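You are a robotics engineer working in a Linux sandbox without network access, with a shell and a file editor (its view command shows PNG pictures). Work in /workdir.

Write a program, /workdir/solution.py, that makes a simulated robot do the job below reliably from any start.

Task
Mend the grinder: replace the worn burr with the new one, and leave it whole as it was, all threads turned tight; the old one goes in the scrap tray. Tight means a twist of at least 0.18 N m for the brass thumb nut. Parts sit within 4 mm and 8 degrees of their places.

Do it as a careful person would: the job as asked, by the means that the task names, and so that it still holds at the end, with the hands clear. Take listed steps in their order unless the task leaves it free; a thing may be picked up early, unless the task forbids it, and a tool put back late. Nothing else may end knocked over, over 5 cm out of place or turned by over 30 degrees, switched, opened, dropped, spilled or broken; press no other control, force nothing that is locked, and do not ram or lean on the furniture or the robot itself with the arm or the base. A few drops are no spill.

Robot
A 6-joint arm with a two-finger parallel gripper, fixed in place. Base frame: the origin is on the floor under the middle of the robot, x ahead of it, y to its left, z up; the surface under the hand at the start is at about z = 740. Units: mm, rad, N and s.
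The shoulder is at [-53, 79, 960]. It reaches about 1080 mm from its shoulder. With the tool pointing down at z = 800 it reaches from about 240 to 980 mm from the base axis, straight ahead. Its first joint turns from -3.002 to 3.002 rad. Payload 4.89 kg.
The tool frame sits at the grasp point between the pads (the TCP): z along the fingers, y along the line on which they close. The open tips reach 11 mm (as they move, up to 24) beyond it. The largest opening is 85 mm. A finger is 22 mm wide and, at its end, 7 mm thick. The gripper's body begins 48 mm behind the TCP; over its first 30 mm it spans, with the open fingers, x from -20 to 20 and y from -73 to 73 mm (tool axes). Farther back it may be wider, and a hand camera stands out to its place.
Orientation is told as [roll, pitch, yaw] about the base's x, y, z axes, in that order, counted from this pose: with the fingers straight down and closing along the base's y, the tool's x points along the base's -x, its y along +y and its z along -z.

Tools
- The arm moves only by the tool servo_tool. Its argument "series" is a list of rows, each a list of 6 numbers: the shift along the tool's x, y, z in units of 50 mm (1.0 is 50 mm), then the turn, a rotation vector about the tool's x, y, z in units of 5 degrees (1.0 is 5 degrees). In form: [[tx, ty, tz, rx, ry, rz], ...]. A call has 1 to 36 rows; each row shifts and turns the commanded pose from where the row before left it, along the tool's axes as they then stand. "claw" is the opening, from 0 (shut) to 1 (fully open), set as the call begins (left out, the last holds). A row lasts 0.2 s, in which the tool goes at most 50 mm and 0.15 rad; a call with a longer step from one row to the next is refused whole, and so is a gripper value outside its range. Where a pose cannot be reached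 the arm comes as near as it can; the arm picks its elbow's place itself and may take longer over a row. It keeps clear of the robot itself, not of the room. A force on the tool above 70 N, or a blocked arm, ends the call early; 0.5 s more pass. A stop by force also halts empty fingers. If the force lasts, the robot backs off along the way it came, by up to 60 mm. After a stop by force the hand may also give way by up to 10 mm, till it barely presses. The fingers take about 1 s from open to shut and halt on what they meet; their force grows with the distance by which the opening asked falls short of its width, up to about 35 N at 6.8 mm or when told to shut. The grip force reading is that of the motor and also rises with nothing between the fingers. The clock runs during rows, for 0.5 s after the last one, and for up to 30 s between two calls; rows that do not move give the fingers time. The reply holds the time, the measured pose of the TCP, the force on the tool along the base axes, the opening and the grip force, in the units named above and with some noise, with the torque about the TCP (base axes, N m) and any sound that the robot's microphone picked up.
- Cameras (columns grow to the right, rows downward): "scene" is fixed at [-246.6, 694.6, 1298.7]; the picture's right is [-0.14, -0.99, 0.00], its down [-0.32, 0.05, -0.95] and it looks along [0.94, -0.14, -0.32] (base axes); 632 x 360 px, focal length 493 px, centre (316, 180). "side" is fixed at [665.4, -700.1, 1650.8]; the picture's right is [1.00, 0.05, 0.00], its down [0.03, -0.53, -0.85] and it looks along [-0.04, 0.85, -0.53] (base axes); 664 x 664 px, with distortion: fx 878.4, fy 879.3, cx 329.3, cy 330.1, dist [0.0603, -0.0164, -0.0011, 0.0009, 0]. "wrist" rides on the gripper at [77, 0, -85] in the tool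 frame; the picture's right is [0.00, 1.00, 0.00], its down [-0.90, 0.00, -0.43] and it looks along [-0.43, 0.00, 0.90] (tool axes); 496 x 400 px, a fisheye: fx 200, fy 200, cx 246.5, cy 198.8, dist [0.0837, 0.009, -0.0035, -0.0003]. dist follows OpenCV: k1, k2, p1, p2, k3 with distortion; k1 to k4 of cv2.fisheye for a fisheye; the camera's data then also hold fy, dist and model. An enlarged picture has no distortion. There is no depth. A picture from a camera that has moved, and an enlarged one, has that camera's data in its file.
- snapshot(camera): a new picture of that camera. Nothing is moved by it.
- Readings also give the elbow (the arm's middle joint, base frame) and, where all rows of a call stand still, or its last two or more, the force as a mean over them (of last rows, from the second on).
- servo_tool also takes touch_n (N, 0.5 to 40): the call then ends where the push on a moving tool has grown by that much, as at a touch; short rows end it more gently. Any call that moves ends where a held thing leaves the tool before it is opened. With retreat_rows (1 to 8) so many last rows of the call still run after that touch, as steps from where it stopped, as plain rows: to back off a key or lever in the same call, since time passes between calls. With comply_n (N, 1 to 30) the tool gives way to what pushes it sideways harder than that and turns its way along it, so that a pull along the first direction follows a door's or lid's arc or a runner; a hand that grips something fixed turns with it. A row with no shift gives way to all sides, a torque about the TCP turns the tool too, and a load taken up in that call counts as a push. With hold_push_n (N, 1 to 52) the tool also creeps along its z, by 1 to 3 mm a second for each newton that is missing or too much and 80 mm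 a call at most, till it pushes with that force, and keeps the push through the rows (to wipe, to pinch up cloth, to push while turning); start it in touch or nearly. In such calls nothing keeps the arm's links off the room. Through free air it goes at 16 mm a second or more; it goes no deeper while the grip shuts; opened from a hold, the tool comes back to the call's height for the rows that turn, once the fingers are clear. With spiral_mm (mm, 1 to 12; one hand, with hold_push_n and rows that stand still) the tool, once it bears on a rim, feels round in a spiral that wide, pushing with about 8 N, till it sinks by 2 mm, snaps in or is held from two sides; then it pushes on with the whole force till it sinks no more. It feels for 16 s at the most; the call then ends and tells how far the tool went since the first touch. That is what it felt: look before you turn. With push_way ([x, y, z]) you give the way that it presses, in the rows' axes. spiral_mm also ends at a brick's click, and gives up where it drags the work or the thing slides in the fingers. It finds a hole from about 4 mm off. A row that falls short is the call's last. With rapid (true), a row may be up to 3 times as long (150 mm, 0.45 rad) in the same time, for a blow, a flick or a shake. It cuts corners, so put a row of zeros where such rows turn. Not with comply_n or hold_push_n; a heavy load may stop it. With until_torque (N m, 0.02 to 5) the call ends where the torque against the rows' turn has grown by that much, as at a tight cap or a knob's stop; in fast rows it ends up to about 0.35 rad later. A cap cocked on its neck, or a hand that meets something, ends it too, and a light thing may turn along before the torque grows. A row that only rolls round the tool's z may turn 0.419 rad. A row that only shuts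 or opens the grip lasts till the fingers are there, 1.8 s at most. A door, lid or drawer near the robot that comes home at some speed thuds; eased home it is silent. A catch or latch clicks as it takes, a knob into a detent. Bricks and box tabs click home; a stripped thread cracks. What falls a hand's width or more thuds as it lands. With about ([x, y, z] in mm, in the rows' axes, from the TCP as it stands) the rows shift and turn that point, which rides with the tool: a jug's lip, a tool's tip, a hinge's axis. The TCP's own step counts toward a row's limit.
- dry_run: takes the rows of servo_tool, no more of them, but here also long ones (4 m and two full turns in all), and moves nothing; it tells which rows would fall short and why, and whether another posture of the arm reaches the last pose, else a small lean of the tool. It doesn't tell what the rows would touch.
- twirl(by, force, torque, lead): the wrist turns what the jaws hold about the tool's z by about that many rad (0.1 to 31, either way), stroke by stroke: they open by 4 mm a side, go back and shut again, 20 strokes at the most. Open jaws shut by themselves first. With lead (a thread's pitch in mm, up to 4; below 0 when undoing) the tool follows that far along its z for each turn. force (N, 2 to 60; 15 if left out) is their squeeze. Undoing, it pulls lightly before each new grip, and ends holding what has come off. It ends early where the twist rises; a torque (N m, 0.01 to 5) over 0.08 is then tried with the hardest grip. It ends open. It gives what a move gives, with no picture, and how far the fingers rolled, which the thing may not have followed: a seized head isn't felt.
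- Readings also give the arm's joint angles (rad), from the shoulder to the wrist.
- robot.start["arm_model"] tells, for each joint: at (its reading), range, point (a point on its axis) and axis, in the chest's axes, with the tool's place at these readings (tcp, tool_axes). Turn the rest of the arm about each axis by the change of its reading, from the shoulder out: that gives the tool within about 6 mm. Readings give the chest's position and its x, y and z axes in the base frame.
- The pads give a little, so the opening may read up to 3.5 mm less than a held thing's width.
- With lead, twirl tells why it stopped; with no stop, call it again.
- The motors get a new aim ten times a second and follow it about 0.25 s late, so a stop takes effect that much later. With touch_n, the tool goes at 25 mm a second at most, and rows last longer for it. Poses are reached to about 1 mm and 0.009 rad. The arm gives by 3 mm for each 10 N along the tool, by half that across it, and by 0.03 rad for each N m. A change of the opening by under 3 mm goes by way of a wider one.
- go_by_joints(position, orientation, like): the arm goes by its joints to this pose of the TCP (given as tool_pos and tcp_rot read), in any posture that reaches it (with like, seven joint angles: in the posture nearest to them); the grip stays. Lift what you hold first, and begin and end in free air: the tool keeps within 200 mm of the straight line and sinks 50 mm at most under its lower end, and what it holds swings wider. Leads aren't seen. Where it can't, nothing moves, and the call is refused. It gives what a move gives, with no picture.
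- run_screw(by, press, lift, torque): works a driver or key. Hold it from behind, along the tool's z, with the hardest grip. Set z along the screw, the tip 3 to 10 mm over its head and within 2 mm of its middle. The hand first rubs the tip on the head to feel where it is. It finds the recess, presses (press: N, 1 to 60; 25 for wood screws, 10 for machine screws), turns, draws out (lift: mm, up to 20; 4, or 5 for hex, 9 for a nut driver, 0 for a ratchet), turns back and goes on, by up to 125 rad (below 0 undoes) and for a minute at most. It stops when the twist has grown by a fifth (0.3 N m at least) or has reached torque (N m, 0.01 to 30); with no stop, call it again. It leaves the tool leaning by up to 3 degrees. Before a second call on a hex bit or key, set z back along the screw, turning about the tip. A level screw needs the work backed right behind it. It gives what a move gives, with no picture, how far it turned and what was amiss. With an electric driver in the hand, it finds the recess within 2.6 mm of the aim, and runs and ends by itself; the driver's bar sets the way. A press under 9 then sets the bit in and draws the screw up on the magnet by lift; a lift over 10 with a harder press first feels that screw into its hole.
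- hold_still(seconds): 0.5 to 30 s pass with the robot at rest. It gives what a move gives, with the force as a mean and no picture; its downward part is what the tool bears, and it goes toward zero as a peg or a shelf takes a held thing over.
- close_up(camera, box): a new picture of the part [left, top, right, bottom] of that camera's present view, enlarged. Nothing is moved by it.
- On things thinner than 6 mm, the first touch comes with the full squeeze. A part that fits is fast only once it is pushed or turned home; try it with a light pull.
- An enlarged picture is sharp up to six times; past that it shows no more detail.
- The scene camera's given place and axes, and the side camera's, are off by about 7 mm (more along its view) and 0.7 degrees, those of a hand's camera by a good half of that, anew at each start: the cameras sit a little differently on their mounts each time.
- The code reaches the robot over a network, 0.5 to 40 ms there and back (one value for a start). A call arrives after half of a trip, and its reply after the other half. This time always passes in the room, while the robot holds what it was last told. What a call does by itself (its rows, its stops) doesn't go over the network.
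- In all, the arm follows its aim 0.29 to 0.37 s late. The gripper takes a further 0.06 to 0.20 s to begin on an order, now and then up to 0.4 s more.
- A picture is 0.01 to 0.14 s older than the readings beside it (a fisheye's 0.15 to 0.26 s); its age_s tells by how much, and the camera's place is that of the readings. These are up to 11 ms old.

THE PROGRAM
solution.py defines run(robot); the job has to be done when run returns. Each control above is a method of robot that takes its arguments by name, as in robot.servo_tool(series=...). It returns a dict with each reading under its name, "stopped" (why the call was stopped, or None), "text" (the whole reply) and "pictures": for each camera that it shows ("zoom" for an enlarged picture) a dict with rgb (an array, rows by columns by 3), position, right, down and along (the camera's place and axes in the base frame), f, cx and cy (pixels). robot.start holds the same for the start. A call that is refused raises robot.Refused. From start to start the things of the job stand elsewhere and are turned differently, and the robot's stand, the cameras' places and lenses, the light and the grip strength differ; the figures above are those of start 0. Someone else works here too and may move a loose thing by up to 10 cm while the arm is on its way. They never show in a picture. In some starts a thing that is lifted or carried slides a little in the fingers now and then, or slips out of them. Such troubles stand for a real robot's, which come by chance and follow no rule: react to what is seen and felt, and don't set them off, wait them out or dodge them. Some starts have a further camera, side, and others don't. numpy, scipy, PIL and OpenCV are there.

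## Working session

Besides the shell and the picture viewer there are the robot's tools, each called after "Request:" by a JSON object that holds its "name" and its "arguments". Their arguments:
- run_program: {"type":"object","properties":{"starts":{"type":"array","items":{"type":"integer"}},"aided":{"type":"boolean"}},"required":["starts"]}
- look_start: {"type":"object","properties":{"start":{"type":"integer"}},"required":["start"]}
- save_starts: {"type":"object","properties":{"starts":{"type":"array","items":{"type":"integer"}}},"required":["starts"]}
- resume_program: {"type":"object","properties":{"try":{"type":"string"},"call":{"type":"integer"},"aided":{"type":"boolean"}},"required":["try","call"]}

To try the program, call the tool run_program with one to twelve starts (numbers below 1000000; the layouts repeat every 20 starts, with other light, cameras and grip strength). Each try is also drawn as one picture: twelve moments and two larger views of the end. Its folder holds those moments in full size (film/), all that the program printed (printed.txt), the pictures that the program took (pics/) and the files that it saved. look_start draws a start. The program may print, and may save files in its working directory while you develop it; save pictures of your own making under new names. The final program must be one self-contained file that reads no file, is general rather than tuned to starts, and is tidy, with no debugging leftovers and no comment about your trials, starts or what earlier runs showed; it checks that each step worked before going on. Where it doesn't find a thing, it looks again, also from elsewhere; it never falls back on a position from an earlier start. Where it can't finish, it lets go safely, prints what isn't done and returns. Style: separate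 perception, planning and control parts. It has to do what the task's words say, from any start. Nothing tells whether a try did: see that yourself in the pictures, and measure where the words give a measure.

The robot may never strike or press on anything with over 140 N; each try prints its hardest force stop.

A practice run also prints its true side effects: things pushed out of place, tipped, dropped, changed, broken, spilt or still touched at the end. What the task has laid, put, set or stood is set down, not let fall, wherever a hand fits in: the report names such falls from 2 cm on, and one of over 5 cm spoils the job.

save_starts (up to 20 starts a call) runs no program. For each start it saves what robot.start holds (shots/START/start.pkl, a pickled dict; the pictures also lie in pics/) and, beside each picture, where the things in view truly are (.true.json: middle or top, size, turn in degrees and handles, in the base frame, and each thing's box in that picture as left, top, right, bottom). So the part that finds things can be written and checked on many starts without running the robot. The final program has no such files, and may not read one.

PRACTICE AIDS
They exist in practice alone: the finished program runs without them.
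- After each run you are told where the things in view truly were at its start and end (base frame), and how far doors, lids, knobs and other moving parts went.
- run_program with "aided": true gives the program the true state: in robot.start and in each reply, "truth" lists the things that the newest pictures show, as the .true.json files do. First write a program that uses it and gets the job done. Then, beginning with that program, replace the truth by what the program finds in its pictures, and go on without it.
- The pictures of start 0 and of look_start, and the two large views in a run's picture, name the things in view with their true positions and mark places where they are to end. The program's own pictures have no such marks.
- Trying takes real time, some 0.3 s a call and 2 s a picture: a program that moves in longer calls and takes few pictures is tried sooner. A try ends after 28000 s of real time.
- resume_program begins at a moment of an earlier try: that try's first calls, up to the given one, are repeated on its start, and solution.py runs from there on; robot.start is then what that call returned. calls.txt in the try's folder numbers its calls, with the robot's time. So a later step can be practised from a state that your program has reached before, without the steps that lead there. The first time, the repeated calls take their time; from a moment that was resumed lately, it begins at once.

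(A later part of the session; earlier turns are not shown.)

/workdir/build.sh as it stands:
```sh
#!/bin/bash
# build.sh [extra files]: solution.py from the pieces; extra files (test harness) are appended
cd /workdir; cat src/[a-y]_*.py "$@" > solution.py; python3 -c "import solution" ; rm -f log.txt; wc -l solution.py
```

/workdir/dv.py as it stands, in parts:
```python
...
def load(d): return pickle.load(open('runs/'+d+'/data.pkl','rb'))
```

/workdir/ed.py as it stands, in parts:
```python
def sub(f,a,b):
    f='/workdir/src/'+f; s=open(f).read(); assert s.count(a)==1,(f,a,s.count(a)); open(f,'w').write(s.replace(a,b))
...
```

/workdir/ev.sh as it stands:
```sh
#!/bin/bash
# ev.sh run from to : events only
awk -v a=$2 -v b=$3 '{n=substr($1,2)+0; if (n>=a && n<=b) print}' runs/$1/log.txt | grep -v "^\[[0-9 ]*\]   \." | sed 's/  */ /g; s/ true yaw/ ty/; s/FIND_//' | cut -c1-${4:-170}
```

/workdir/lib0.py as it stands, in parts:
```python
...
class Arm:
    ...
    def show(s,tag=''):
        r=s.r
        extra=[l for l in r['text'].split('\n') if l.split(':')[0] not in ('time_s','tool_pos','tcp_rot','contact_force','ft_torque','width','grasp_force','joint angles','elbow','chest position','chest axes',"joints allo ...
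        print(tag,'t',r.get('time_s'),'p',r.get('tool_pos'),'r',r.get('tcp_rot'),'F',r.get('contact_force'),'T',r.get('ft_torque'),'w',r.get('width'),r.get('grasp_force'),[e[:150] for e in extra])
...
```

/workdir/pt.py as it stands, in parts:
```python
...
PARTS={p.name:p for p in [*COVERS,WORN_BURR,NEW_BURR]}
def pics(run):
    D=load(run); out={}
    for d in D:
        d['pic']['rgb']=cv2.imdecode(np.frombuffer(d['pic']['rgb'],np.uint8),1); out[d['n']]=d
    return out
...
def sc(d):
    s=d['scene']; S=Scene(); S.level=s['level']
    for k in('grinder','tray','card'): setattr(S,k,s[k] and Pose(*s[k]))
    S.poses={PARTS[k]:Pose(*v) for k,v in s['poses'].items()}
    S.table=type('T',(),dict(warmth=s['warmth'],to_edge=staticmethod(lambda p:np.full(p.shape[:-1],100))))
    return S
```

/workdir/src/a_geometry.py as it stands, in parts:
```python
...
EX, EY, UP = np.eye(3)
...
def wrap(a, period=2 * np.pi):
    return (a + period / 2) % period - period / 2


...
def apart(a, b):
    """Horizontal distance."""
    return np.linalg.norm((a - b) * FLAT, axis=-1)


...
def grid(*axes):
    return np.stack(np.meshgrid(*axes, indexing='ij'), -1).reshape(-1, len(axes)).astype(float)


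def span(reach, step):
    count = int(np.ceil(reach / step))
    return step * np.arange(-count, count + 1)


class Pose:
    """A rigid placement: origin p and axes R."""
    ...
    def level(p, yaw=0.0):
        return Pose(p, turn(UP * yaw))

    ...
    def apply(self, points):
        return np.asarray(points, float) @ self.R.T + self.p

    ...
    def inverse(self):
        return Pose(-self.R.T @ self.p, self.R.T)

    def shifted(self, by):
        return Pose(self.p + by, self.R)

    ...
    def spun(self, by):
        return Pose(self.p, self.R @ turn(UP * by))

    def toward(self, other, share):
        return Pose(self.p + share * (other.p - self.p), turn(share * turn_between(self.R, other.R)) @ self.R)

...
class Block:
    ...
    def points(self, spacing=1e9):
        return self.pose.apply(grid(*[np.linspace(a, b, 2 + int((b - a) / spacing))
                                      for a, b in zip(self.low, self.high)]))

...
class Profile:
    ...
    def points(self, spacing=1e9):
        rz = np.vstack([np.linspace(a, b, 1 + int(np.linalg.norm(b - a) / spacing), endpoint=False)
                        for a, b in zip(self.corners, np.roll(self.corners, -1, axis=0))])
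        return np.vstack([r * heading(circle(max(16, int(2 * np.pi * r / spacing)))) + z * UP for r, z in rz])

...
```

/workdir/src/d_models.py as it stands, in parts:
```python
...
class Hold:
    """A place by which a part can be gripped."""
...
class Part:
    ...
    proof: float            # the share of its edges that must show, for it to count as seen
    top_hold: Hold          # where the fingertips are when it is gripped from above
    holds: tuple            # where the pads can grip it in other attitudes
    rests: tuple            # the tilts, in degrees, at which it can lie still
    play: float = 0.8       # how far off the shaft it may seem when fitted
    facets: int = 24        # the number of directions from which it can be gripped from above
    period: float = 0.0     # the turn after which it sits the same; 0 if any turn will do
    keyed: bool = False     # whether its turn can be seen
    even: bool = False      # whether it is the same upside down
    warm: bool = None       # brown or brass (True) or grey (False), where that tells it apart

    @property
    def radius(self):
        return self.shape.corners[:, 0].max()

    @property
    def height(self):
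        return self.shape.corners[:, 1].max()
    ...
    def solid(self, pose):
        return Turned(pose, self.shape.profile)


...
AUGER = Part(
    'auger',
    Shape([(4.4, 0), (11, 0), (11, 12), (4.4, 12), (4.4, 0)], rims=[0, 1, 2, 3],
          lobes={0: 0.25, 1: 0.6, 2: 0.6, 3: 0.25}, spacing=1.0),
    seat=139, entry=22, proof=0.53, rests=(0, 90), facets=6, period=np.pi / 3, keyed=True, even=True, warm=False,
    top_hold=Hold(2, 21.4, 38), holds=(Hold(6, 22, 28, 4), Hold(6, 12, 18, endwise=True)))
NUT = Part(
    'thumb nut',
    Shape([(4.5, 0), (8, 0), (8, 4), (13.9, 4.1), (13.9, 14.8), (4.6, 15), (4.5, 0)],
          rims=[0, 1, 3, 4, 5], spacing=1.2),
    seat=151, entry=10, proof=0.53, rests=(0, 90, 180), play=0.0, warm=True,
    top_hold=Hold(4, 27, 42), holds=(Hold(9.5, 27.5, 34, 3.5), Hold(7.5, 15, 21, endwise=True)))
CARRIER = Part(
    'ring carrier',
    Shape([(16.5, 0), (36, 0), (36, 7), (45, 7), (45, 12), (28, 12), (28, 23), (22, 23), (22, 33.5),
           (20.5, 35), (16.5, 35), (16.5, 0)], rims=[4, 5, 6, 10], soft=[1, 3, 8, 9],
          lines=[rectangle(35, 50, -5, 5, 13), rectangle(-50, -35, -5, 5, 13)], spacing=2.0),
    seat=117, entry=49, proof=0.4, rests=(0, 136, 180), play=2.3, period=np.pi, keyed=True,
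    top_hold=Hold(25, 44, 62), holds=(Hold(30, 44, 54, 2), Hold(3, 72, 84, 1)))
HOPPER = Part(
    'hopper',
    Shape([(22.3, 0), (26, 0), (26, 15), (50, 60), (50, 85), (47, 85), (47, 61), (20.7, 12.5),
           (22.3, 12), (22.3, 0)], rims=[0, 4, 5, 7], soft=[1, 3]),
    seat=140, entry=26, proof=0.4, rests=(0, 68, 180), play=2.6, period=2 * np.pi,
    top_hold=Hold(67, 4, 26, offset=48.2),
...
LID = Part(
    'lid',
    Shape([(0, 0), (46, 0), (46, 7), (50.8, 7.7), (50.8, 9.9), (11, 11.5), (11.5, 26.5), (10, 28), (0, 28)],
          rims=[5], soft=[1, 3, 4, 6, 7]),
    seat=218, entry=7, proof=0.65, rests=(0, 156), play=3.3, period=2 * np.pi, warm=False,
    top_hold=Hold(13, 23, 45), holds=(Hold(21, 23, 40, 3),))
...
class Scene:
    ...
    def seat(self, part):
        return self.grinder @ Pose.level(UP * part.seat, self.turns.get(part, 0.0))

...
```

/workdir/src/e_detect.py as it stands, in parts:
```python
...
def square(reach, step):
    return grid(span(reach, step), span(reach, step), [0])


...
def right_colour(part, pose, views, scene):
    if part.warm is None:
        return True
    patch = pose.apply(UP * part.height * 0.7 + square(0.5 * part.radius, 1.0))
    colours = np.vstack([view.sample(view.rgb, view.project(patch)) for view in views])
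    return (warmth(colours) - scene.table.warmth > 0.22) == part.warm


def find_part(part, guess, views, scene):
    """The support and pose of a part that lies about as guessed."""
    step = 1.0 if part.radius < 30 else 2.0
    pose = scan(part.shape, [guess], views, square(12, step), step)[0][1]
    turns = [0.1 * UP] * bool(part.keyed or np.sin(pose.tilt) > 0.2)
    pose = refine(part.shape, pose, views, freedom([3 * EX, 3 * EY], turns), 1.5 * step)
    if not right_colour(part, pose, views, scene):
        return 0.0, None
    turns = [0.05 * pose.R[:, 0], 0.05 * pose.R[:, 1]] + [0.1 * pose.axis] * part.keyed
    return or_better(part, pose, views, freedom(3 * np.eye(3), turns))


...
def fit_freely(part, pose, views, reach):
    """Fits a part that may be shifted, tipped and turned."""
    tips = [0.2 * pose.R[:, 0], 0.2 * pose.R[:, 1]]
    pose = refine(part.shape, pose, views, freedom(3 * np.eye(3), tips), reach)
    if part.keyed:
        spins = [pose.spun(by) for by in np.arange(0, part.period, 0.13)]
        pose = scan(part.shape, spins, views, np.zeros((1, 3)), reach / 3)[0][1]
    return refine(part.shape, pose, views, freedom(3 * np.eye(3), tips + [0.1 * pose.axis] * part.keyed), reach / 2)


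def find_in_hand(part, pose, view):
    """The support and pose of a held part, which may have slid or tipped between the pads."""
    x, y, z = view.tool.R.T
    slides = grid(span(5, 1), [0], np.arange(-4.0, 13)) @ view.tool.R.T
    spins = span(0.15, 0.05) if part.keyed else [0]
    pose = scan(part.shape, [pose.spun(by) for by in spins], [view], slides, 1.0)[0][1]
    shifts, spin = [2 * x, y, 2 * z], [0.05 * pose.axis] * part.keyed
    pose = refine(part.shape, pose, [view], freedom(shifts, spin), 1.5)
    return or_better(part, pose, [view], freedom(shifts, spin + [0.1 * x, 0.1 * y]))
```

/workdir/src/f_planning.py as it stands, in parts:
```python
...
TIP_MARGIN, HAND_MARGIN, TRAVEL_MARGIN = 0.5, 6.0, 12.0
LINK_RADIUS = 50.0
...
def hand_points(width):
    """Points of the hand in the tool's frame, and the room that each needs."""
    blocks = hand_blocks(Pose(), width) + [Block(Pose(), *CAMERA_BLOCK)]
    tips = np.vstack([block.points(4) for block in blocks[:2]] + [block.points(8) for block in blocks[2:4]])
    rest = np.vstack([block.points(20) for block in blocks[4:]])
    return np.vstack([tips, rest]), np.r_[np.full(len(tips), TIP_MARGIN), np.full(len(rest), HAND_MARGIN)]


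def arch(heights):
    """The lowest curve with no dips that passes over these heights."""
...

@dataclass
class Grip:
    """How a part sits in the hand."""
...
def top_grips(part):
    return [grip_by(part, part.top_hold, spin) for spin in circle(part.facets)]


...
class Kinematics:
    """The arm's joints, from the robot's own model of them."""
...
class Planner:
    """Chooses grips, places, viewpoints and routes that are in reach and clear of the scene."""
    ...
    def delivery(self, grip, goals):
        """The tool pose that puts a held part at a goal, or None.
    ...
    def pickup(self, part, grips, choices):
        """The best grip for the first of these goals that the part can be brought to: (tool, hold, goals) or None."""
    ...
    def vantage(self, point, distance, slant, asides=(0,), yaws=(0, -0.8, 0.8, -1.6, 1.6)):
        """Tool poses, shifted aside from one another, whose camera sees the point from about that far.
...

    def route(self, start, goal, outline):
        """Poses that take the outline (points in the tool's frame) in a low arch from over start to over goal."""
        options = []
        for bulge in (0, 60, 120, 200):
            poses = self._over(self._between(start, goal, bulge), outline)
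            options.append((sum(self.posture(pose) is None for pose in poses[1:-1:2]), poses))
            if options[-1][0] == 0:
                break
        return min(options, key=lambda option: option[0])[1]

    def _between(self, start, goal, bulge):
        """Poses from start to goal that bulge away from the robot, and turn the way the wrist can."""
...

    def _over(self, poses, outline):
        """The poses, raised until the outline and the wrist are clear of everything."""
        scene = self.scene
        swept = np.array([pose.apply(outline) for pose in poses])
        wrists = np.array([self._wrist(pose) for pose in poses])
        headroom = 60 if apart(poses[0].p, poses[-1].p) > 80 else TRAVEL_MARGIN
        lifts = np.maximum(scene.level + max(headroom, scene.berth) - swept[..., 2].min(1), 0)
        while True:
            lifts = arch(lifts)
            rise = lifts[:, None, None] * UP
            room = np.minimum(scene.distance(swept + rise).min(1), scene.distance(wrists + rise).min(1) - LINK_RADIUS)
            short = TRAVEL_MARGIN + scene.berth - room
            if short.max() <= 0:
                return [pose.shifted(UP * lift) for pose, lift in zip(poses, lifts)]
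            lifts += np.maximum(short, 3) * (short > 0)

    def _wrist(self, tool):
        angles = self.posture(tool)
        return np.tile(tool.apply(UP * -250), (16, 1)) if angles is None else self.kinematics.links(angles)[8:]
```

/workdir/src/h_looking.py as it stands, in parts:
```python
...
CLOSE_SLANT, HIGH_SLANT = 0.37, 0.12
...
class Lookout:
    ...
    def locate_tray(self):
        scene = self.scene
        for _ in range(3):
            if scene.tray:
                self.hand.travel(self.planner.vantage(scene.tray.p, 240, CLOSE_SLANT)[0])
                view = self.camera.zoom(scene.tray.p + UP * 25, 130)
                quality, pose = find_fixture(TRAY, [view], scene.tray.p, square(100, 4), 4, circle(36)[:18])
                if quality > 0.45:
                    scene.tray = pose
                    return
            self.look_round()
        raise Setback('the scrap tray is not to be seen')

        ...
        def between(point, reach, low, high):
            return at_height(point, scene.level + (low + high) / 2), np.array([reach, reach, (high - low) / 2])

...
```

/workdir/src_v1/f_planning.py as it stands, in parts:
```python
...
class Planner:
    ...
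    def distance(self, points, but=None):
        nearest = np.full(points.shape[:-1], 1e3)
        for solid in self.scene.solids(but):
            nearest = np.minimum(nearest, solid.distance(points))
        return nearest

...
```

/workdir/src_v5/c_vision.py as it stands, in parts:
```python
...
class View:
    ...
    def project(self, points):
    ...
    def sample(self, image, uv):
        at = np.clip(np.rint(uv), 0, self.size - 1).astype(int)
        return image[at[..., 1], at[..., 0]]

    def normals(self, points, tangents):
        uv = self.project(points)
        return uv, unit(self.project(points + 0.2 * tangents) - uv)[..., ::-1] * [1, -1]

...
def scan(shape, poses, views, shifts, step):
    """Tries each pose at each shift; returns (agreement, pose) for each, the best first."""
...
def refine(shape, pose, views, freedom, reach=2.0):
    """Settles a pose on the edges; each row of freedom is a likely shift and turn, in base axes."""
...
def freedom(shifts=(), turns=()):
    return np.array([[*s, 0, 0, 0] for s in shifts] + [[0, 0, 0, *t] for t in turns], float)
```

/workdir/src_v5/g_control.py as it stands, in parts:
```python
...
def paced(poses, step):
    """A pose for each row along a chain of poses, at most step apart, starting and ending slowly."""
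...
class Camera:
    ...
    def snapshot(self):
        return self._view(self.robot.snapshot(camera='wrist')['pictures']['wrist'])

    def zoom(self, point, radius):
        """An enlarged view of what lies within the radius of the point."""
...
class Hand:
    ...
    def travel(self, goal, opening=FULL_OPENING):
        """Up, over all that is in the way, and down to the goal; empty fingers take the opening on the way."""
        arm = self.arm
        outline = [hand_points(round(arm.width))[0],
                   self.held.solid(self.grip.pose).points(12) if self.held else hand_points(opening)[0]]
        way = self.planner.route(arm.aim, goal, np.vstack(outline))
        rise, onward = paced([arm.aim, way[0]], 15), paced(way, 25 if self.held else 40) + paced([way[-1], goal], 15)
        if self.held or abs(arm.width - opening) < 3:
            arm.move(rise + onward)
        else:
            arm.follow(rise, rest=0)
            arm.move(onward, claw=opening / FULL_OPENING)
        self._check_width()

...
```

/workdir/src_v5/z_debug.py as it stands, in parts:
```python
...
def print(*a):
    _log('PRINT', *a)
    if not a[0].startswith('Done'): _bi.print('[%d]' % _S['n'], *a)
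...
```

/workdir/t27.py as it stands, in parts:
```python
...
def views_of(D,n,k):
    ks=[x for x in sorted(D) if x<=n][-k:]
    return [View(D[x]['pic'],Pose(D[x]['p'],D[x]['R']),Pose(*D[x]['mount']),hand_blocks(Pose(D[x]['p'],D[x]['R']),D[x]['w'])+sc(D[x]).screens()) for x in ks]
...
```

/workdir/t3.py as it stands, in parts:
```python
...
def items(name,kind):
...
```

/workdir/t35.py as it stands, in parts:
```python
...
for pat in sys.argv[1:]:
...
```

View /tmp/m.png

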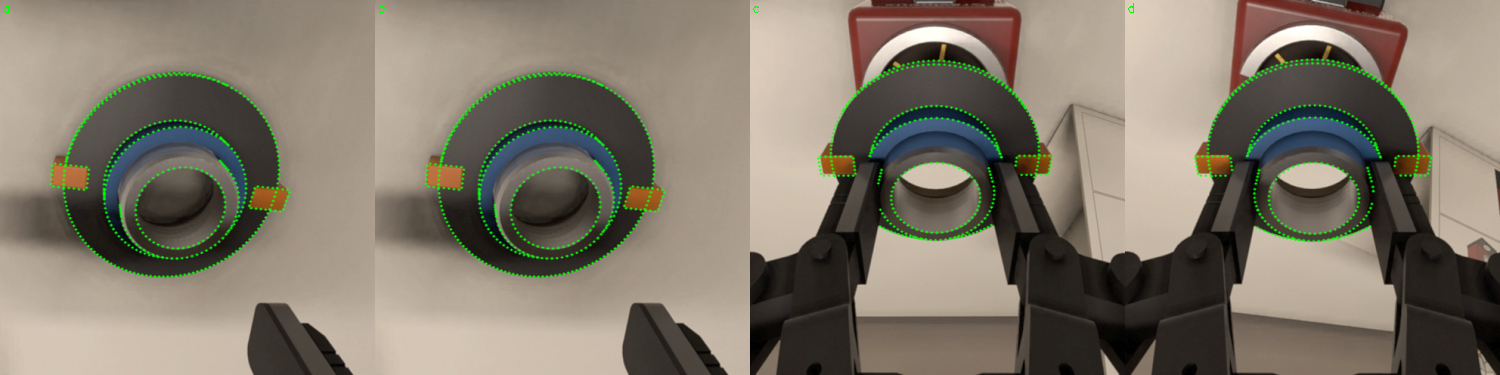

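```bash
cd /workdir && rm -rf src_v6 && cp -r src src_v6 && python3 - <<'E'
from ed import *
sub('d_models.py',"""    even: bool = False      # whether it is the same upside down
""","""    tabs: np.ndarray = None  # points on its orange tabs
    even: bool = False      # whether it is the same upside down
""")
sub('d_models.py',"""period=np.pi, keyed=True,
    top_hold=Hold(25, 44, 62)""","""period=np.pi, keyed=True,
    tabs=grid([-48, -45, -42, -39, 39, 42, 45, 48], span(5, 0.5), [13]),
    top_hold=Hold(25, 44, 62)""")
sub('e_detect.py','''def find_part(part, guess, views, scene):
''','''def orange(colours):
    red, green, blue = np.log(colours.T + 10.0)
    return np.clip(np.minimum(red - green, green - blue), 0.1, 0.3).mean()


def find_turn(part, pose, views):
    """The pose, spun to where the part's orange tabs or its lobes show."""
    if not part.keyed:
        return pose
    spins = [pose.spun(by) for by in span(part.period / 2, 0.02)]
    if part.tabs is None:
        return scan(part.shape, spins, views, np.zeros((1, 3)), 1.0)[0][1]
    return max(spins, key=lambda spin: sum(orange(view.colours(spin.apply(part.tabs))) for view in views))


def find_part(part, guess, views, scene):
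''')
sub('c_vision.py','''    def normals(self, points, tangents):
''','''    def colours(self, points):
        return self.sample(self.rgb, self.project(points))

    def normals(self, points, tangents):
''')
sub('e_detect.py',"colours = np.vstack([view.sample(view.rgb, view.project(patch)) for view in views])","colours = np.vstack([view.colours(patch) for view in views])")
sub('e_detect.py',"    pose = scan(part.shape, [guess], views, square(12, step), step)[0][1]\n","    pose = find_turn(part, scan(part.shape, [guess], views, square(12, step), step)[0][1], views)\n")
sub('e_detect.py',"""    pose = refine(part.shape, pose, views, freedom(3 * np.eye(3), tips), reach)
    if part.keyed:
        spins = [pose.spun(by) for by in np.arange(0, part.period, 0.13)]
        pose = scan(part.shape, spins, views, np.zeros((1, 3)), reach / 3)[0][1]
""","""    pose = find_turn(part, refine(part.shape, pose, views, freedom(3 * np.eye(3), tips), reach), views)
""")
sub('e_detect.py',"""    spins = span(0.15, 0.05) if part.keyed else [0]
    pose = scan(part.shape, [pose.spun(by) for by in spins], [view], slides, 1.0)[0][1]
""","""    pose = find_turn(part, scan(part.shape, [pose], [view], slides, 1.0)[0][1], [view])
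""")
E
cat > t38.py <<'E'
from t27 import *
import collections
R=collections.defaultdict(list)
for run in sorted(os.listdir('runs')):
    if not re.match(sys.argv[1],run) or not os.path.exists('runs/%s/data.pkl'%run): continue
    D=pics(run)
    for l in open('runs/%s/log.txt'%run):
        m=re.match(r'\[(\d+) \d+\] FIND_(PART|IN_HAND) (ring carrier|auger) (?:v(\d) )?q (\S+)',l)
        if not m or float(m[5])<0.4: continue
        n=int(m[1]); part=PARTS[m[3]]; V=views_of(D,n,int(m[4] or 1)); S=sc(D[n])
        t=[t for t in D[n]['truth'] or [] if t['name'].endswith(m[3])]
        if not t or t[0]['tilt']>3: continue
        t=t[0]; yaw=np.radians(t['yaw']); g=Pose.level(np.array(t['centre'])-UP*part.height/2+[1,-1,0],yaw+0.2)
        t0=time.time()
        q,pose=find_part(part,g,V,S) if m[2]=='PART' else find_in_hand(part,g,V[0])
        if pose is None: print('none',run,n); continue
        raw=find_turn(part,pose,V)
        R[m[2],m[3]].append((abs(np.degrees(wrap(pose.yaw-yaw,part.period))),abs(np.degrees(wrap(raw.yaw-yaw,part.period))),q-float(m[5]),time.time()-t0,run[-3:],n))
for k,v in R.items():
    a=np.array([x[:4] for x in v]); print(k,len(v),'median',np.median(a,0),'max',a.max(0),'min dq',a[:,2].min().round(2),[(round(x[0]),round(x[1]),x[4],x[5]) for x in sorted(v,reverse=True)[:5]])
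E
python3 t38.py 030 > /tmp/a.txt 2>&1 & python3 t38.py 031; wait; cat /tmp/a.txt
```

```text
('PART', 'ring carrier') 48 median [ 0.25  0.25 -0.01  0.32] max [0.55 0.55 0.08 0.35] min dq -0.1 [(1, 1, '167', 273), (1, 1, '167', 95), (1, 1, '168', 307), (0, 0, '166', 314), (0, 0, '166', 322)]
('IN_HAND', 'ring carrier') 27 median [0.45 0.35 0.   0.16] max [1.25 1.39 0.02 0.18] min dq -0.01 [(1, 0, '166', 340), (1, 1, '166', 293), (1, 0, '166', 281), (1, 0, '176', 283), (1, 1, '170', 294)]
('PART', 'auger') 48 median [0.22 1.55 0.   0.56] max [1.38 4.88 0.17 0.62] min dq -0.07 [(1, 4, '162', 167), (1, 5, '168', 234), (1, 3, '162', 218), (1, 0, '160', 148), (1, 3, '176', 234)]
('IN_HAND', 'auger') 25 median [ 0.25  1.77 -0.01  0.29] max [0.72 3.75 0.01 0.31] min dq -0.03 [(1, 0, '162', 242), (1, 1, '176', 155), (1, 3, '171', 276), (1, 3, '167', 222), (1, 2, '170', 171)]
('PART', 'ring carrier') 49 median [ 0.21  0.21 -0.01  0.32] max [0.65 0.65 0.07 0.37] min dq -0.22 [(1, 1, '158', 291), (1, 1, '141', 98), (1, 1, '144', 97), (1, 1, '141', 275), (1, 1, '144', 279)]
('IN_HAND', 'ring carrier') 24 median [ 0.56  0.56 -0.    0.16] max [1.02 1.72 0.04 0.18] min dq -0.04 [(1, 1, '140', 87), (1, 1, '140', 300), (1, 0, '158', 283), (1, 1, '143', 89), (1, 1, '141', 282)]
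('PART', 'auger') 48 median [0.29 0.76 0.   0.55] max [0.79 3.44 0.18 0.62] min dq -0.14 [(1, 1, '143', 159), (1, 0, '142', 315), (1, 0, '144', 237), (1, 1, '144', 220), (1, 1, '155', 240)]
('IN_HAND', 'auger') 25 median [ 0.26  1.21 -0.01  0.29] max [11.08  5.14  0.01  0.34] min dq -0.5 [(11, 0, '159', 165), (1, 5, '157', 242), (0, 1, '146', 236), (0, 0, '158', 158), (0, 3, '159', 247)]
```

```bash
cd /workdir && python3 - <<'E'
from ed import *
sub('f_planning.py','''@dataclass
class Grip:''','''def hug(heights):
    """A smooth curve over these heights that comes down steeply beside the high ones."""
    places = np.arange(len(heights))
    return (heights - 15 * (np.hypot(places - places[:, None], 4) - 4)).max(1)


@dataclass
class Grip:''')
between('f_planning.py','    def route(self','        options = []\n        for bulge','''    def route(self, start, goal, outline, laden):
        """Poses that take the outline (points in the tool's frame) from over start to over goal.

        The empty hand goes in an arch. A laden one keeps low, so that a part that slips does not fall far.
        """
        curve, headroom = (hug, 45) if laden else (arch, 60)
        if apart(start.p, goal.p) < 80:
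            headroom = TRAVEL_MARGIN
''')
sub('f_planning.py','self._over(self._between(start, goal, bulge), outline)','self._over(self._between(start, goal, bulge), outline, curve, headroom)')
between('f_planning.py','    def _over(self','    def _wrist','''    def _over(self, poses, outline, curve, headroom):
        """The poses, set on the lowest curve on which the outline and the wrist are clear of everything."""
        scene = self.scene
        heights = np.array([pose.p[2] for pose in poses])
        swept = np.array([pose.apply(outline) for pose in poses])
        wrists = np.array([self._wrist(pose) for pose in poses])
        least = heights + scene.level + max(headroom, scene.berth) - swept[..., 2].min(1)
        least[[0, -1]] = np.maximum(least, heights)[[0, -1]]
        while True:
            lifts = curve(least) - heights
            rise = lifts[:, None, None] * UP
            room = np.minimum(scene.distance(swept + rise).min(1), scene.distance(wrists + rise).min(1) - LINK_RADIUS)
            short = TRAVEL_MARGIN + scene.berth - room
            if short.max() <= 0:
                return [pose.shifted(UP * lift) for pose, lift in zip(poses, lifts)]
            least = np.where(short > 0, heights + lifts + np.maximum(short, 3), least)

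''')
sub('g_control.py','way = self.planner.route(arm.aim, goal, np.vstack(outline))','way = self.planner.route(arm.aim, goal, np.vstack(outline), bool(self.held))')
sub('g_control.py','paced(way, 25 if self.held else 40)','paced(way, 20 if self.held else 40)')
sub('h_looking.py','''                self.hand.travel(self.planner.vantage(scene.tray.p, 240, CLOSE_SLANT)[0])
                view = self.camera.zoom(scene.tray.p + UP * 25, 130)
''','''                self.hand.travel(self.planner.vantage(scene.tray.p, 175 if self.hand.held else 240, CLOSE_SLANT)[0])
                view = self.camera.snapshot()
''')
E
cat t26.py | head -30; cat > t39.py <<'E'
from pt import *
import re
start=pickle.load(open(glob.glob('shots/*/start.pkl')[0],'rb'))
for run in ['031_start161','031_start165','031_start168','031_start176','031_start162']:
    D=pics(run); n=[k for k in sorted(D) if len(D[k]['scene']['poses'])==7 and D[k]['scene']['poses']['auger'][0][2]<760][0]
    S=sc(D[n]); P=Planner(S,Kinematics(start)); out=[]
    for part in [AUGER,NUT,CARRIER,HOPPER,LID]:
        pose=S.poses[part]; plan=P.pickup(part,top_grips(part),[partial(seat_goals,S)]); S.poses.pop(part)
        grip=Grip(part,plan[1],plan[0].inverse()@pose); goal=P.delivery(grip,plan[2]).shifted(UP*(part.entry+16)); a=plan[0].shifted(UP*8)
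        outline=np.vstack([hand_points(round(plan[1].width))[0],part.solid(grip.pose).points(12)])
        for back in (0,1):
            s,g=(goal.shifted(-8*UP),a.shifted(UP*8)) if back else (a,goal)
            t0=time.time(); way=P.route(s,g,outline,True); dt=time.time()-t0
            rows=[s]+paced([s,way[0]],15)+paced(way,20)+paced([way[-1],g],15)+[g]*2
            x=s; room=1e3
            for r0,r1 in zip(rows,rows[1:]):
                for sh in (.25,.5,.75,1):
                    x=x.toward(r0.toward(r1,sh),1-np.exp(-0.05/0.3)); 
                    if apart(x.p,s.p)>5 and apart(x.p,g.p)>5: room=min(room,S.distance(x.apply(outline)).min())
            out.append('%.0f'%room)
            if run[-3:]=='161' and back: print(part.name,'%.1fs'%dt,[round((r@grip.pose).p[2]-740) for r in rows])
        S.poses[part]=S.seat(part)
    print(run,'least room with lag',out)
E
python3 t39.py
```

```text
from pt import *
D=pics('027_start123'); d=D[216]; S=sc(d)
V=[vw(D[k]) for k in D if 17<=k<=23 and D[k]['tag']=='snapshot']; S.table=TableMap(V,S.grinder.p)
st=pickle.load(open('shots/3/start.pkl','rb')); pl=Planner(S,Kinematics(st))
pose=S.poses[NUT]
for it in range(3):
    t=time.time()
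    ch=[partial(rest_goals,pl.places(NUT,pose.p,t_),t_) for t_ in np.radians(NUT.rests)]
    print('places',time.time()-t,[(S.grinder.local(s).round(),len(w)) for s,w in ch[1].args[0]])
    plan=pl.pickup(NUT,other_grips(S,NUT,pose),ch); tool,hold,goals=plan
    g=Grip(NUT,hold,tool.inverse()@pose); d=pl.delivery(g,goals); pose=NUT.settled(d@g.pose,S.level); S.poses[NUT]=pose
    print(ch.index(goals),'pitch',np.degrees(angle(tool.axis,-UP)),np.degrees(angle(d.axis,-UP)),S.grinder.local(pose.p),pose.axis,time.time()-t)
    if ch.index(goals)==0: break
auger 0.1s [169, 170, 173, 175, 175, 174, 173, 167, 156, 144, 131, 125, 115, 103, 90, 76, 65, 58, 55, 51, 42, 32, 24, 18, 16, 16, 16]
thumb nut 0.1s [169, 170, 173, 175, 175, 174, 172, 170, 166, 157, 145, 132, 124, 115, 102, 89, 78, 71, 68, 63, 55, 43, 32, 24, 18, 16, 16, 16]
ring carrier 0.2s [174, 174, 176, 176, 177, 177, 178, 180, 175, 166, 154, 140, 126, 111, 98, 86, 72, 57, 45, 45, 45, 45, 45, 45, 45, 45, 40, 32, 24, 18, 16, 16, 16]
hopper 0.2s [174, 174, 175, 176, 177, 177, 178, 180, 176, 166, 153, 139, 124, 110, 95, 82, 70, 56, 45, 45, 45, 45, 45, 45, 40, 32, 24, 18, 16, 16, 16]
lid 0.3s [233, 233, 235, 236, 236, 236, 237, 237, 238, 238, 239, 234, 222, 208, 194, 179, 164, 149, 134, 118, 107, 99, 95, 91, 81, 69, 57, 45, 33, 24, 19, 16, 16, 16]
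031_start161 least room with lag ['10', '12', '11', '12', '6', '8', '8', '11', '8', '10']
031_start165 least room with lag ['11', '12', '8', '10', '7', '8', '8', '8', '6', '8']
031_start168 least room with lag ['10', '13', '9', '10', '7', '8', '8', '9', '9', '11']
031_start176 least room with lag ['11', '12', '8', '9', '7', '8', '8', '8', '9', '9']
031_start162 least room with lag ['11', '10', '11', '12', '7', '9', '8', '8', '9', '10']
```

```bash
cd /workdir && ./build.sh src/z_debug.py
```

```text
2041 solution.py
```

Request:
{"name": "run_program", "arguments": {"starts": [160,166,142,144,180,183,185,189,192,193,194,197], "aided": true}}

```text
start 160: the program ran to its end; ended at 1353 s after 476 calls; force stops 0; side effects: none; picture: runs/032_start160/film.png
truly, at the start (base frame, mm): new burr middle [573.0, 485.0, 752.0], turned -158.0 degrees; ring carrier middle [689.0, 456.0, 874.0], turned -45.0 degrees; hopper gasket middle [689.0, 456.0, 874.0], turned -45.0 degrees; grinder hopper middle [689.0, 456.0, 922.0], turned -45.0 degrees; grinder lid middle [689.0, 456.0, 972.0], turned -45.0 degrees; scrap tray top [944.0, 287.0, 744.0], turned -45.0 degrees
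truly, at the end (base frame, mm): new burr middle [689.0, 456.0, 867.0], turned 155.0 degrees; ring carrier middle [689.0, 457.0, 874.0], turned -45.0 degrees; hopper gasket middle [689.0, 457.0, 874.0], turned -45.0 degrees; grinder hopper middle [689.0, 458.0, 922.0], turned -47.0 degrees; grinder lid middle [689.0, 457.0, 972.0], turned -45.0 degrees; worn burr middle [918.0, 284.0, 756.0], turned -49.0 degrees; scrap tray top [944.0, 287.0, 744.0], turned -45.0 degrees
[218] Trying again: the part slipped out of the fingers.
[316] Trying again: the part slipped out of the fingers.
[342] Trying again: the part slipped out of the fingers.

start 166: the program ran to its end; ended at 985 s after 328 calls; force stops 0; side effects: none; picture: runs/032_start166/film.png
truly, at the start (base frame, mm): new burr middle [522.0, 527.0, 752.0], turned -90.0 degrees; ring carrier middle [619.0, 456.0, 874.0], turned -45.0 degrees; hopper gasket middle [619.0, 456.0, 874.0], turned -45.0 degrees; grinder hopper middle [619.0, 456.0, 922.0], turned -45.0 degrees; grinder lid middle [619.0, 456.0, 972.0], turned -45.0 degrees; scrap tray top [873.0, 287.0, 744.0], turned -45.0 degrees
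truly, at the end (base frame, mm): new burr middle [619.0, 456.0, 867.0], turned -42.0 degrees; ring carrier middle [619.0, 456.0, 874.0], turned -46.0 degrees; hopper gasket middle [619.0, 456.0, 874.0], turned -46.0 degrees; grinder hopper middle [618.0, 455.0, 922.0], turned -46.0 degrees; grinder lid middle [619.0, 456.0, 972.0], turned -46.0 degrees; worn burr middle [871.0, 285.0, 756.0], turned -73.0 degrees; scrap tray top [873.0, 287.0, 744.0], turned -45.0 degrees

start 142: the program ran to its end; ended at 1046 s after 371 calls; force stops 0; side effects: none; picture: runs/032_start142/film.png
truly, at the start (base frame, mm): new burr middle [770.0, 105.0, 752.0], turned 81.0 degrees; ring carrier middle [660.0, -15.0, 874.0], turned -90.0 degrees; hopper gasket middle [660.0, -15.0, 874.0], turned -90.0 degrees; grinder hopper middle [660.0, -15.0, 922.0], turned -90.0 degrees; grinder lid middle [660.0, -15.0, 972.0], turned -90.0 degrees; scrap tray top [720.0, -315.0, 744.0], turned -90.0 degrees
truly, at the end (base frame, mm): new burr middle [660.0, -16.0, 867.0], turned 64.0 degrees; ring carrier middle [661.0, -15.0, 874.0], turned -91.0 degrees; hopper gasket middle [661.0, -15.0, 874.0], turned -91.0 degrees; grinder hopper middle [660.0, -16.0, 922.0], turned -90.0 degrees; grinder lid middle [660.0, -15.0, 972.0], turned -113.0 degrees; worn burr middle [718.0, -315.0, 756.0], turned -105.0 degrees; scrap tray top [720.0, -315.0, 744.0], turned -90.0 degrees; coffee grinder middle [630.0, -15.0, 821.0], turned -90.0 degrees
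[49] Trying again: the part slipped out of the fingers.

start 144: the program ran to its end; ended at 1028 s after 338 calls; force stops 0; side effects: none; picture: runs/032_start144/film.png
truly, at the start (base frame, mm): new burr middle [471.0, 385.0, 752.0], turned -171.0 degrees; ring carrier middle [654.0, 421.0, 874.0], turned -45.0 degrees; hopper gasket middle [654.0, 421.0, 874.0], turned -45.0 degrees; grinder hopper middle [654.0, 421.0, 922.0], turned -45.0 degrees; grinder lid middle [654.0, 421.0, 972.0], turned -45.0 degrees; scrap tray top [909.0, 251.0, 744.0], turned -45.0 degrees
truly, at the end (base frame, mm): new burr middle [654.0, 421.0, 867.0], turned -171.0 degrees; ring carrier middle [654.0, 421.0, 874.0], turned -46.0 degrees; hopper gasket middle [654.0, 421.0, 874.0], turned -46.0 degrees; grinder hopper middle [654.0, 421.0, 922.0], turned -45.0 degrees; grinder lid middle [655.0, 422.0, 972.0], turned -45.0 degrees; worn burr middle [910.0, 248.0, 756.0], turned -68.0 degrees; scrap tray top [909.0, 251.0, 744.0], turned -45.0 degrees

start 180: the program ran to its end; ended at 1138 s after 367 calls; force stops 0; side effects: none; picture: runs/032_start180/film.png
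truly, at the start (base frame, mm): new burr middle [573.0, 485.0, 752.0], turned -158.0 degrees; ring carrier middle [689.0, 456.0, 874.0], turned -45.0 degrees; hopper gasket middle [689.0, 456.0, 874.0], turned -45.0 degrees; grinder hopper middle [689.0, 456.0, 922.0], turned -45.0 degrees; grinder lid middle [689.0, 456.0, 972.0], turned -45.0 degrees; scrap tray top [944.0, 286.0, 744.0], turned -45.0 degrees
truly, at the end (base frame, mm): new burr middle [690.0, 456.0, 867.0], turned -142.0 degrees; ring carrier middle [690.0, 456.0, 874.0], turned -45.0 degrees; hopper gasket middle [690.0, 456.0, 874.0], turned -45.0 degrees; grinder hopper middle [690.0, 456.0, 922.0], turned -41.0 degrees; grinder lid middle [690.0, 457.0, 972.0], turned -45.0 degrees; worn burr middle [930.0, 285.0, 756.0], turned 142.0 degrees; scrap tray top [944.0, 286.0, 744.0], turned -45.0 degrees

start 183: the program ran to its end; ended at 1340 s after 439 calls; force stops 0; side effects: none; picture: runs/032_start183/film.png
truly, at the start (base frame, mm): new burr middle [594.0, 451.0, 752.0], turned 86.0 degrees; ring carrier middle [654.0, 350.0, 874.0], turned -45.0 degrees; hopper gasket middle [654.0, 350.0, 874.0], turned -45.0 degrees; grinder hopper middle [654.0, 350.0, 922.0], turned -45.0 degrees; grinder lid middle [654.0, 350.0, 972.0], turned -45.0 degrees; scrap tray top [909.0, 180.0, 744.0], turned -45.0 degrees
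truly, at the end (base frame, mm): new burr middle [654.0, 350.0, 867.0], turned 79.0 degrees; ring carrier middle [654.0, 351.0, 874.0], turned -45.0 degrees; hopper gasket middle [654.0, 351.0, 874.0], turned -45.0 degrees; grinder hopper middle [654.0, 350.0, 922.0], turned 5.0 degrees; grinder lid middle [654.0, 350.0, 972.0], turned -45.0 degrees; worn burr middle [907.0, 180.0, 756.0], turned -62.0 degrees; scrap tray top [909.0, 180.0, 744.0], turned -45.0 degrees
[69] Trying again: the part slipped out of the fingers.

start 185: the program ran to its end; ended at 946 s after 328 calls; force stops 0; side effects: none; picture: runs/032_start185/film.png
truly, at the start (base frame, mm): new burr middle [-13.0, 498.0, 752.0], turned 72.0 degrees; ring carrier middle [165.0, 660.0, 874.0], turned 0.0 degrees; hopper gasket middle [165.0, 660.0, 874.0], turned 0.0 degrees; grinder hopper middle [165.0, 660.0, 922.0], turned 0.0 degrees; grinder lid middle [165.0, 660.0, 972.0], turned 0.0 degrees; scrap tray top [465.0, 720.0, 744.0], turned 0.0 degrees
truly, at the end (base frame, mm): new burr middle [165.0, 660.0, 867.0], turned 50.0 degrees; ring carrier middle [166.0, 660.0, 874.0], turned -1.0 degrees; hopper gasket middle [166.0, 660.0, 874.0], turned -1.0 degrees; grinder hopper middle [165.0, 660.0, 922.0], turned -1.0 degrees; grinder lid middle [165.0, 660.0, 972.0], turned -2.0 degrees; worn burr middle [465.0, 719.0, 756.0], turned -18.0 degrees; scrap tray top [465.0, 720.0, 744.0], turned 0.0 degrees; coffee grinder middle [165.0, 630.0, 821.0], turned 0.0 degrees

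start 189: the program ran to its end; ended at 1152 s after 405 calls; force stops 0; side effects: none; picture: runs/032_start189/film.png
truly, at the start (base frame, mm): new burr middle [331.0, 313.0, 752.0], turned 107.0 degrees; ring carrier middle [548.0, 456.0, 874.0], turned -45.0 degrees; hopper gasket middle [548.0, 456.0, 874.0], turned -45.0 degrees; grinder hopper middle [548.0, 456.0, 922.0], turned -45.0 degrees; grinder lid middle [548.0, 456.0, 972.0], turned -45.0 degrees; scrap tray top [803.0, 286.0, 744.0], turned -45.0 degrees
truly, at the end (base frame, mm): new burr middle [548.0, 456.0, 867.0], turned 103.0 degrees; ring carrier middle [549.0, 456.0, 874.0], turned -46.0 degrees; hopper gasket middle [549.0, 457.0, 874.0], turned -47.0 degrees; grinder hopper middle [549.0, 456.0, 922.0], turned -51.0 degrees; grinder lid middle [548.0, 456.0, 972.0], turned -45.0 degrees; worn burr middle [801.0, 285.0, 756.0], turned -47.0 degrees; scrap tray top [803.0, 286.0, 744.0], turned -45.0 degrees; coffee grinder middle [527.0, 435.0, 821.0], turned -45.0 degrees
[245] Trying again: the part slipped out of the fingers.

start 192: the program ran to its end; ended at 983 s after 330 calls; force stops 0; side effects: none; picture: runs/032_start192/film.png
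truly, at the start (base frame, mm): new burr middle [619.0, 589.0, 752.0], turned 97.0 degrees; ring carrier middle [548.0, 456.0, 874.0], turned -45.0 degrees; hopper gasket middle [548.0, 456.0, 874.0], turned -45.0 degrees; grinder hopper middle [548.0, 456.0, 922.0], turned -45.0 degrees; grinder lid middle [548.0, 456.0, 972.0], turned -45.0 degrees; scrap tray top [803.0, 286.0, 744.0], turned -45.0 degrees
truly, at the end (base frame, mm): new burr middle [548.0, 457.0, 867.0], turned 23.0 degrees; ring carrier middle [547.0, 455.0, 874.0], turned -45.0 degrees; hopper gasket middle [547.0, 456.0, 874.0], turned -44.0 degrees; grinder hopper middle [547.0, 455.0, 922.0], turned -43.0 degrees; grinder lid middle [548.0, 456.0, 972.0], turned -45.0 degrees; worn burr middle [800.0, 284.0, 756.0], turned -51.0 degrees; scrap tray top [803.0, 286.0, 744.0], turned -45.0 degrees; coffee grinder middle [527.0, 435.0, 821.0], turned -45.0 degrees

start 193: the program ran to its end; ended at 1012 s after 335 calls; force stops 0; side effects: none; picture: runs/032_start193/film.png
truly, at the start (base frame, mm): new burr middle [742.0, 546.0, 752.0], turned 80.0 degrees; ring carrier middle [654.0, 421.0, 874.0], turned -45.0 degrees; hopper gasket middle [654.0, 421.0, 874.0], turned -45.0 degrees; grinder hopper middle [654.0, 421.0, 922.0], turned -45.0 degrees; grinder lid middle [654.0, 421.0, 972.0], turned -45.0 degrees; scrap tray top [909.0, 251.0, 744.0], turned -45.0 degrees
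truly, at the end (base frame, mm): new burr middle [654.0, 421.0, 867.0], turned 109.0 degrees; ring carrier middle [654.0, 421.0, 874.0], turned -45.0 degrees; hopper gasket middle [654.0, 421.0, 874.0], turned -45.0 degrees; grinder hopper middle [655.0, 420.0, 922.0], turned -46.0 degrees; grinder lid middle [654.0, 421.0, 972.0], turned -45.0 degrees; worn burr middle [908.0, 247.0, 756.0], turned -73.0 degrees; scrap tray top [909.0, 251.0, 744.0], turned -45.0 degrees

start 194: the program ran to its end; ended at 1011 s after 330 calls; force stops 0; side effects: none; picture: runs/032_start194/film.png
truly, at the start (base frame, mm): new burr middle [556.0, -47.0, 752.0], turned -91.0 degrees; ring carrier middle [660.0, -165.0, 874.0], turned -90.0 degrees; hopper gasket middle [660.0, -165.0, 874.0], turned -90.0 degrees; grinder hopper middle [660.0, -165.0, 922.0], turned -90.0 degrees; grinder lid middle [660.0, -165.0, 972.0], turned -90.0 degrees; scrap tray top [720.0, -465.0, 744.0], turned -90.0 degrees; coffee grinder middle [631.0, -165.0, 821.0], turned -90.0 degrees
truly, at the end (base frame, mm): new burr middle [660.0, -165.0, 867.0], turned -101.0 degrees; ring carrier middle [660.0, -165.0, 874.0], turned -90.0 degrees; hopper gasket middle [660.0, -165.0, 874.0], turned -90.0 degrees; grinder hopper middle [660.0, -166.0, 922.0], turned -90.0 degrees; grinder lid middle [660.0, -165.0, 972.0], turned -90.0 degrees; worn burr middle [716.0, -465.0, 756.0], turned -92.0 degrees; scrap tray top [720.0, -465.0, 744.0], turned -90.0 degrees; coffee grinder middle [631.0, -165.0, 821.0], turned -90.0 degrees

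start 197: the program ran to its end; ended at 1076 s after 356 calls; force stops 0; side effects: none; picture: runs/032_start197/film.png
truly, at the start (base frame, mm): new burr middle [292.0, 436.0, 752.0], turned -58.0 degrees; ring carrier middle [583.0, 492.0, 874.0], turned -45.0 degrees; hopper gasket middle [583.0, 492.0, 874.0], turned -45.0 degrees; grinder hopper middle [583.0, 492.0, 922.0], turned -45.0 degrees; grinder lid middle [583.0, 492.0, 972.0], turned -45.0 degrees; scrap tray top [838.0, 322.0, 744.0], turned -45.0 degrees
truly, at the end (base frame, mm): new burr middle [584.0, 492.0, 867.0], turned -78.0 degrees; ring carrier middle [584.0, 491.0, 874.0], turned -46.0 degrees; hopper gasket middle [585.0, 491.0, 874.0], turned -46.0 degrees; grinder hopper middle [585.0, 491.0, 922.0], turned -49.0 degrees; grinder lid middle [583.0, 492.0, 972.0], turned -50.0 degrees; worn burr middle [838.0, 318.0, 756.0], turned -77.0 degrees; scrap tray top [838.0, 322.0, 744.0], turned -45.0 degrees
[247] Trying again: the part slipped out of the fingers.
```

```bash
cd /workdir; ./ev.sh 032_start183 62 185 165 | grep -v FIXTURE | head -24; echo; ./ev.sh 032_start180 165 235 165 | head -24; python3 t35.py '032_*' | cut -c1-170 | grep ANYHOW; grep -h "FIXTURE TRAY" runs/032_*/log.txt | awk '{printf "%s ", $6}'
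```

```text
[63 132] PART hopper v2 q 0.80 [654.24 350.25 880.01] yaw -43.5 tilt 0.0 ERR [0.24 0.25 0.51] ty -45.0 tilt 0 (@63)
[63 132] PICKUP hopper top ('[667.93 304.04 971.22] yaw -163.5 tilt 180.0', 4, 'choice', 0)
[69 150] PRINT Trying again: the part slipped out of the fingers.
[79 171] ANYHOW hopper v4 at [ 0. 0. 182.] reach 62 q 0.20 G[ -4. -14. 166.] [610.6 319.82 888.08] yaw -22.6 tilt 64.5 ERR [-198.73 331.85 124.39] ty 1.0 tilt 68 (@7
[81 181] STRANGE_SPOTS []
[89 202] ANYHOW hopper v4 at [ 0. -95. 41.] reach 62 q 0.00 GNone None 
[98 231] ANYHOW hopper v4 at [95. 0. 41.] reach 62 q 0.17 G[106. 8. 78.] [765.28 253.93 830.63] yaw 58.8 tilt 106.8 ERR [-103.55 271.66 36.38] ty 1.0 tilt 68 (@98)
[107 259] ANYHOW hopper v4 at [-95. -0. 41.] reach 62 q 0.22 G[-96. 23. 70.] [571.19 464.09 811.93] yaw 45.7 tilt 92.2 ERR [-239.5 422.35 28.33] ty 1.0 tilt 68 (@107
[116 287] ANYHOW hopper v4 at [-0. 95. 41.] reach 62 q 0.21 G[ 4. 100. 82.] [755.83 449.95 827.29] yaw -50.9 tilt 97.2 ERR [-113.84 408.98 39.99] ty 1.0 tilt 68 (@11
[126 324] STRANGE_SPOTS [array([844., 28.])]
[134 343] ANYHOW hopper v4 at [ 360. -103. 41.] reach 34 q 0.63 G[ 368. -118. 42.] [842.27 -28.11 765.87] yaw 1.8 tilt 67.8 ERR [-0.26 0.14 -0.05] ty 1.0 tilt 68 (@1
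[134 343] PICKUP hopper top ('[854.77 40.17 842.18] yaw -168.3 tilt 112.2', 4, 'choice', 0)
[141 370] IN_HAND hopper q 0.64 slid [0.05 0.28 0.11] tipped 0.0 spin 0.0 ERR [ 1.01 0.16 -0.31] ty -47.0 tilt 1 (@141)
[142 372] BRING hopper height 831.3
[149 382] PART hopper v2 q 0.70 [773.23 -90.33 740.01] yaw -94.8 tilt 0.0 ERR [ 0.23 -0.33 0.51] ty -47.0 tilt 0 (@149)
[149 382] PRINT Done: take off the hopper.
[153 389] PART ring carrier v2 q 0.79 [654.08 350.48 857.01] yaw -44.7 tilt 0.0 ERR [0.08 0.48 0.51] ty -45.0 tilt 0 (@153)
[153 389] PICKUP ring carrier top ('[654.08 350.48 903.82] yaw -164.7 tilt 180.0', 44, 'choice', 0)
[160 410] IN_HAND ring carrier q 0.83 slid [-0.04 0.05 0.06] tipped 0.0 spin 0.4 ERR [ 0.14 -0.35 0.43] ty -60.0 tilt 0 (@160)
[161 413] BRING ring carrier height 786.9
[168 422] PART ring carrier v2 q 0.83 [713.44 149.56 740.01] yaw -60.2 tilt 0.0 ERR [ 0.44 -0.44 0.51] ty -60.0 tilt 0 (@168)
[168 422] PRINT Done: take off the ring carrier.
[172 428] PART thumb nut v2 q 0.82 [653.17 349.97 892.34] yaw -43.5 tilt 3.1 ERR [-0.45 0.09 1.83] ty -45.0 tilt 0 (@172)
[172 428] MOVE_GRINDER [653.17 349.97 740.01] yaw -43.5 tilt 0.0

[167 550] PART thumb nut v2 q 0.93 [449.76 416.17 739.64] yaw -87.7 tilt 0.0 ERR [-0.24 0.17 0.14] ty 51.0 tilt 0 (@167)
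[167 550] PRINT Done: take off the thumb nut.
[171 556] PART auger v2 q 0.82 [689.72 455.99 878.64] yaw -44.9 tilt 0.0 ERR [-0.28 -0.01 -0.36] ty -45.0 tilt 0 (@171)
[171 556] PICKUP auger top ('[689.72 455.99 904.68] yaw -164.9 tilt 180.0', 21.4, 'choice', 0)
[178 576] IN_HAND auger q 0.94 slid [-0.93 0.02 -0.5 ] tipped 0.0 spin -0.7 ERR [ 0.33 0.71 -0.24] ty -31.0 tilt 0 (@178)
[180 581] BRING auger height 765.2
[187 590] PART auger v2 q 0.91 [448.35 556.19 739.64] yaw -17.2 tilt 0.0 ERR [ 0.35 0.19 -0.36] ty -17.0 tilt 0 (@187)
[187 590] PRINT Done: take off the auger.
[191 597] PART worn burr v2 q 0.85 [689.65 456.1 854.64] yaw -44.2 tilt 0.0 ERR [-0.35 0.1 -0.36] ty -45.0 tilt 0 (@191)
[191 597] PICKUP worn burr top ('[689.65 456.1 879.62] yaw -149.2 tilt 180.0', 35, 'choice', 0)
[199 619] FIXTURE TRAY q 0.56 [944.06 285.99 739.64] yaw 134.6 tilt 0.0
[201 624] IN_HAND worn burr q 0.86 slid [ 0.78 -0.02 0.3 ] tipped 0.0 spin 0.0 ERR [ 0.14 0.06 -0.38] ty -43.0 tilt 0 (@201)
[203 634] BRING worn burr height 768.9
[210 648] PART worn burr v2 q 0.94 [930.22 284.78 743.64] yaw 139.8 tilt 0.0 ERR [ 0.22 -0.22 -0.36] ty 142.0 tilt 0 (@210)
[212 651] FIXTURE TRAY q 0.68 [941.09 283.86 739.64] yaw 134.5 tilt 0.0
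[216 658] FIXTURE GRINDER_TOP q 0.73 [689.46 455.92 739.64] yaw -45.0 tilt 0.0
[216 658] PRINT Done: put the worn burr in the scrap tray.
[220 666] PART new burr v2 q 0.83 [572.99 484.79 739.64] yaw -0.4 tilt 0.0 ERR [-0.01 -0.21 -0.36] ty -158.0 tilt 0 (@220)
[220 666] PICKUP new burr top ('[572.99 484.79 764.62] yaw -165.4 tilt 180.0', 35, 'choice', 0)
[227 688] IN_HAND new burr q 0.89 slid [-0.14 -0.06 -0.99] tipped 0.0 spin 0.0 ERR [-0.25 0.29 -0.4 ] ty -142.0 tilt 0 (@227)
[228 690] BRING new burr height 878.6
[235 705] PART new burr v2 q 0.83 [690.07 456.34 854.64] yaw 15.5 tilt 0.0 ERR [ 0.07 0.34 -0.36] ty -142.0 tilt 0 (@235)
[235 705] PRINT Done: fit the new burr.
('auger', 'ANYHOW') true n=1 [0.9] false [(0.21, '180', '247', 30)]
('hopper', 'ANYHOW') true n=1 [0.63] false [(0.22, '183', '107', 486), (0.21, '183', '116', 426), (0.2, '183', '79', 406), (0.17, '183', '98', 293)]
('lid', 'ANYHOW') true n=2 [0.92, 0.95] false [(0.38, '189', '379', 17)]
('new burr', 'ANYHOW') true n=14 [0.79, 0.79, 0.83, 0.85, 0.86] false [(0.2, '183', '287', 93)]
('thumb nut', 'ANYHOW') true n=4 [0.76, 0.89, 0.89, 0.92] false []
0.93 0.65 0.76 0.76 0.70 0.72 0.72 0.63 0.70 0.85 0.61 0.76 0.80 0.56 0.68 0.77 0.86 0.69 0.73 0.79 0.66 0.73 0.93 0.63 0.75 0.92 0.64 0.73 0.70 0.69 0.74 0.64 0.61 0.72 0.92 0.67 0.75 
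```

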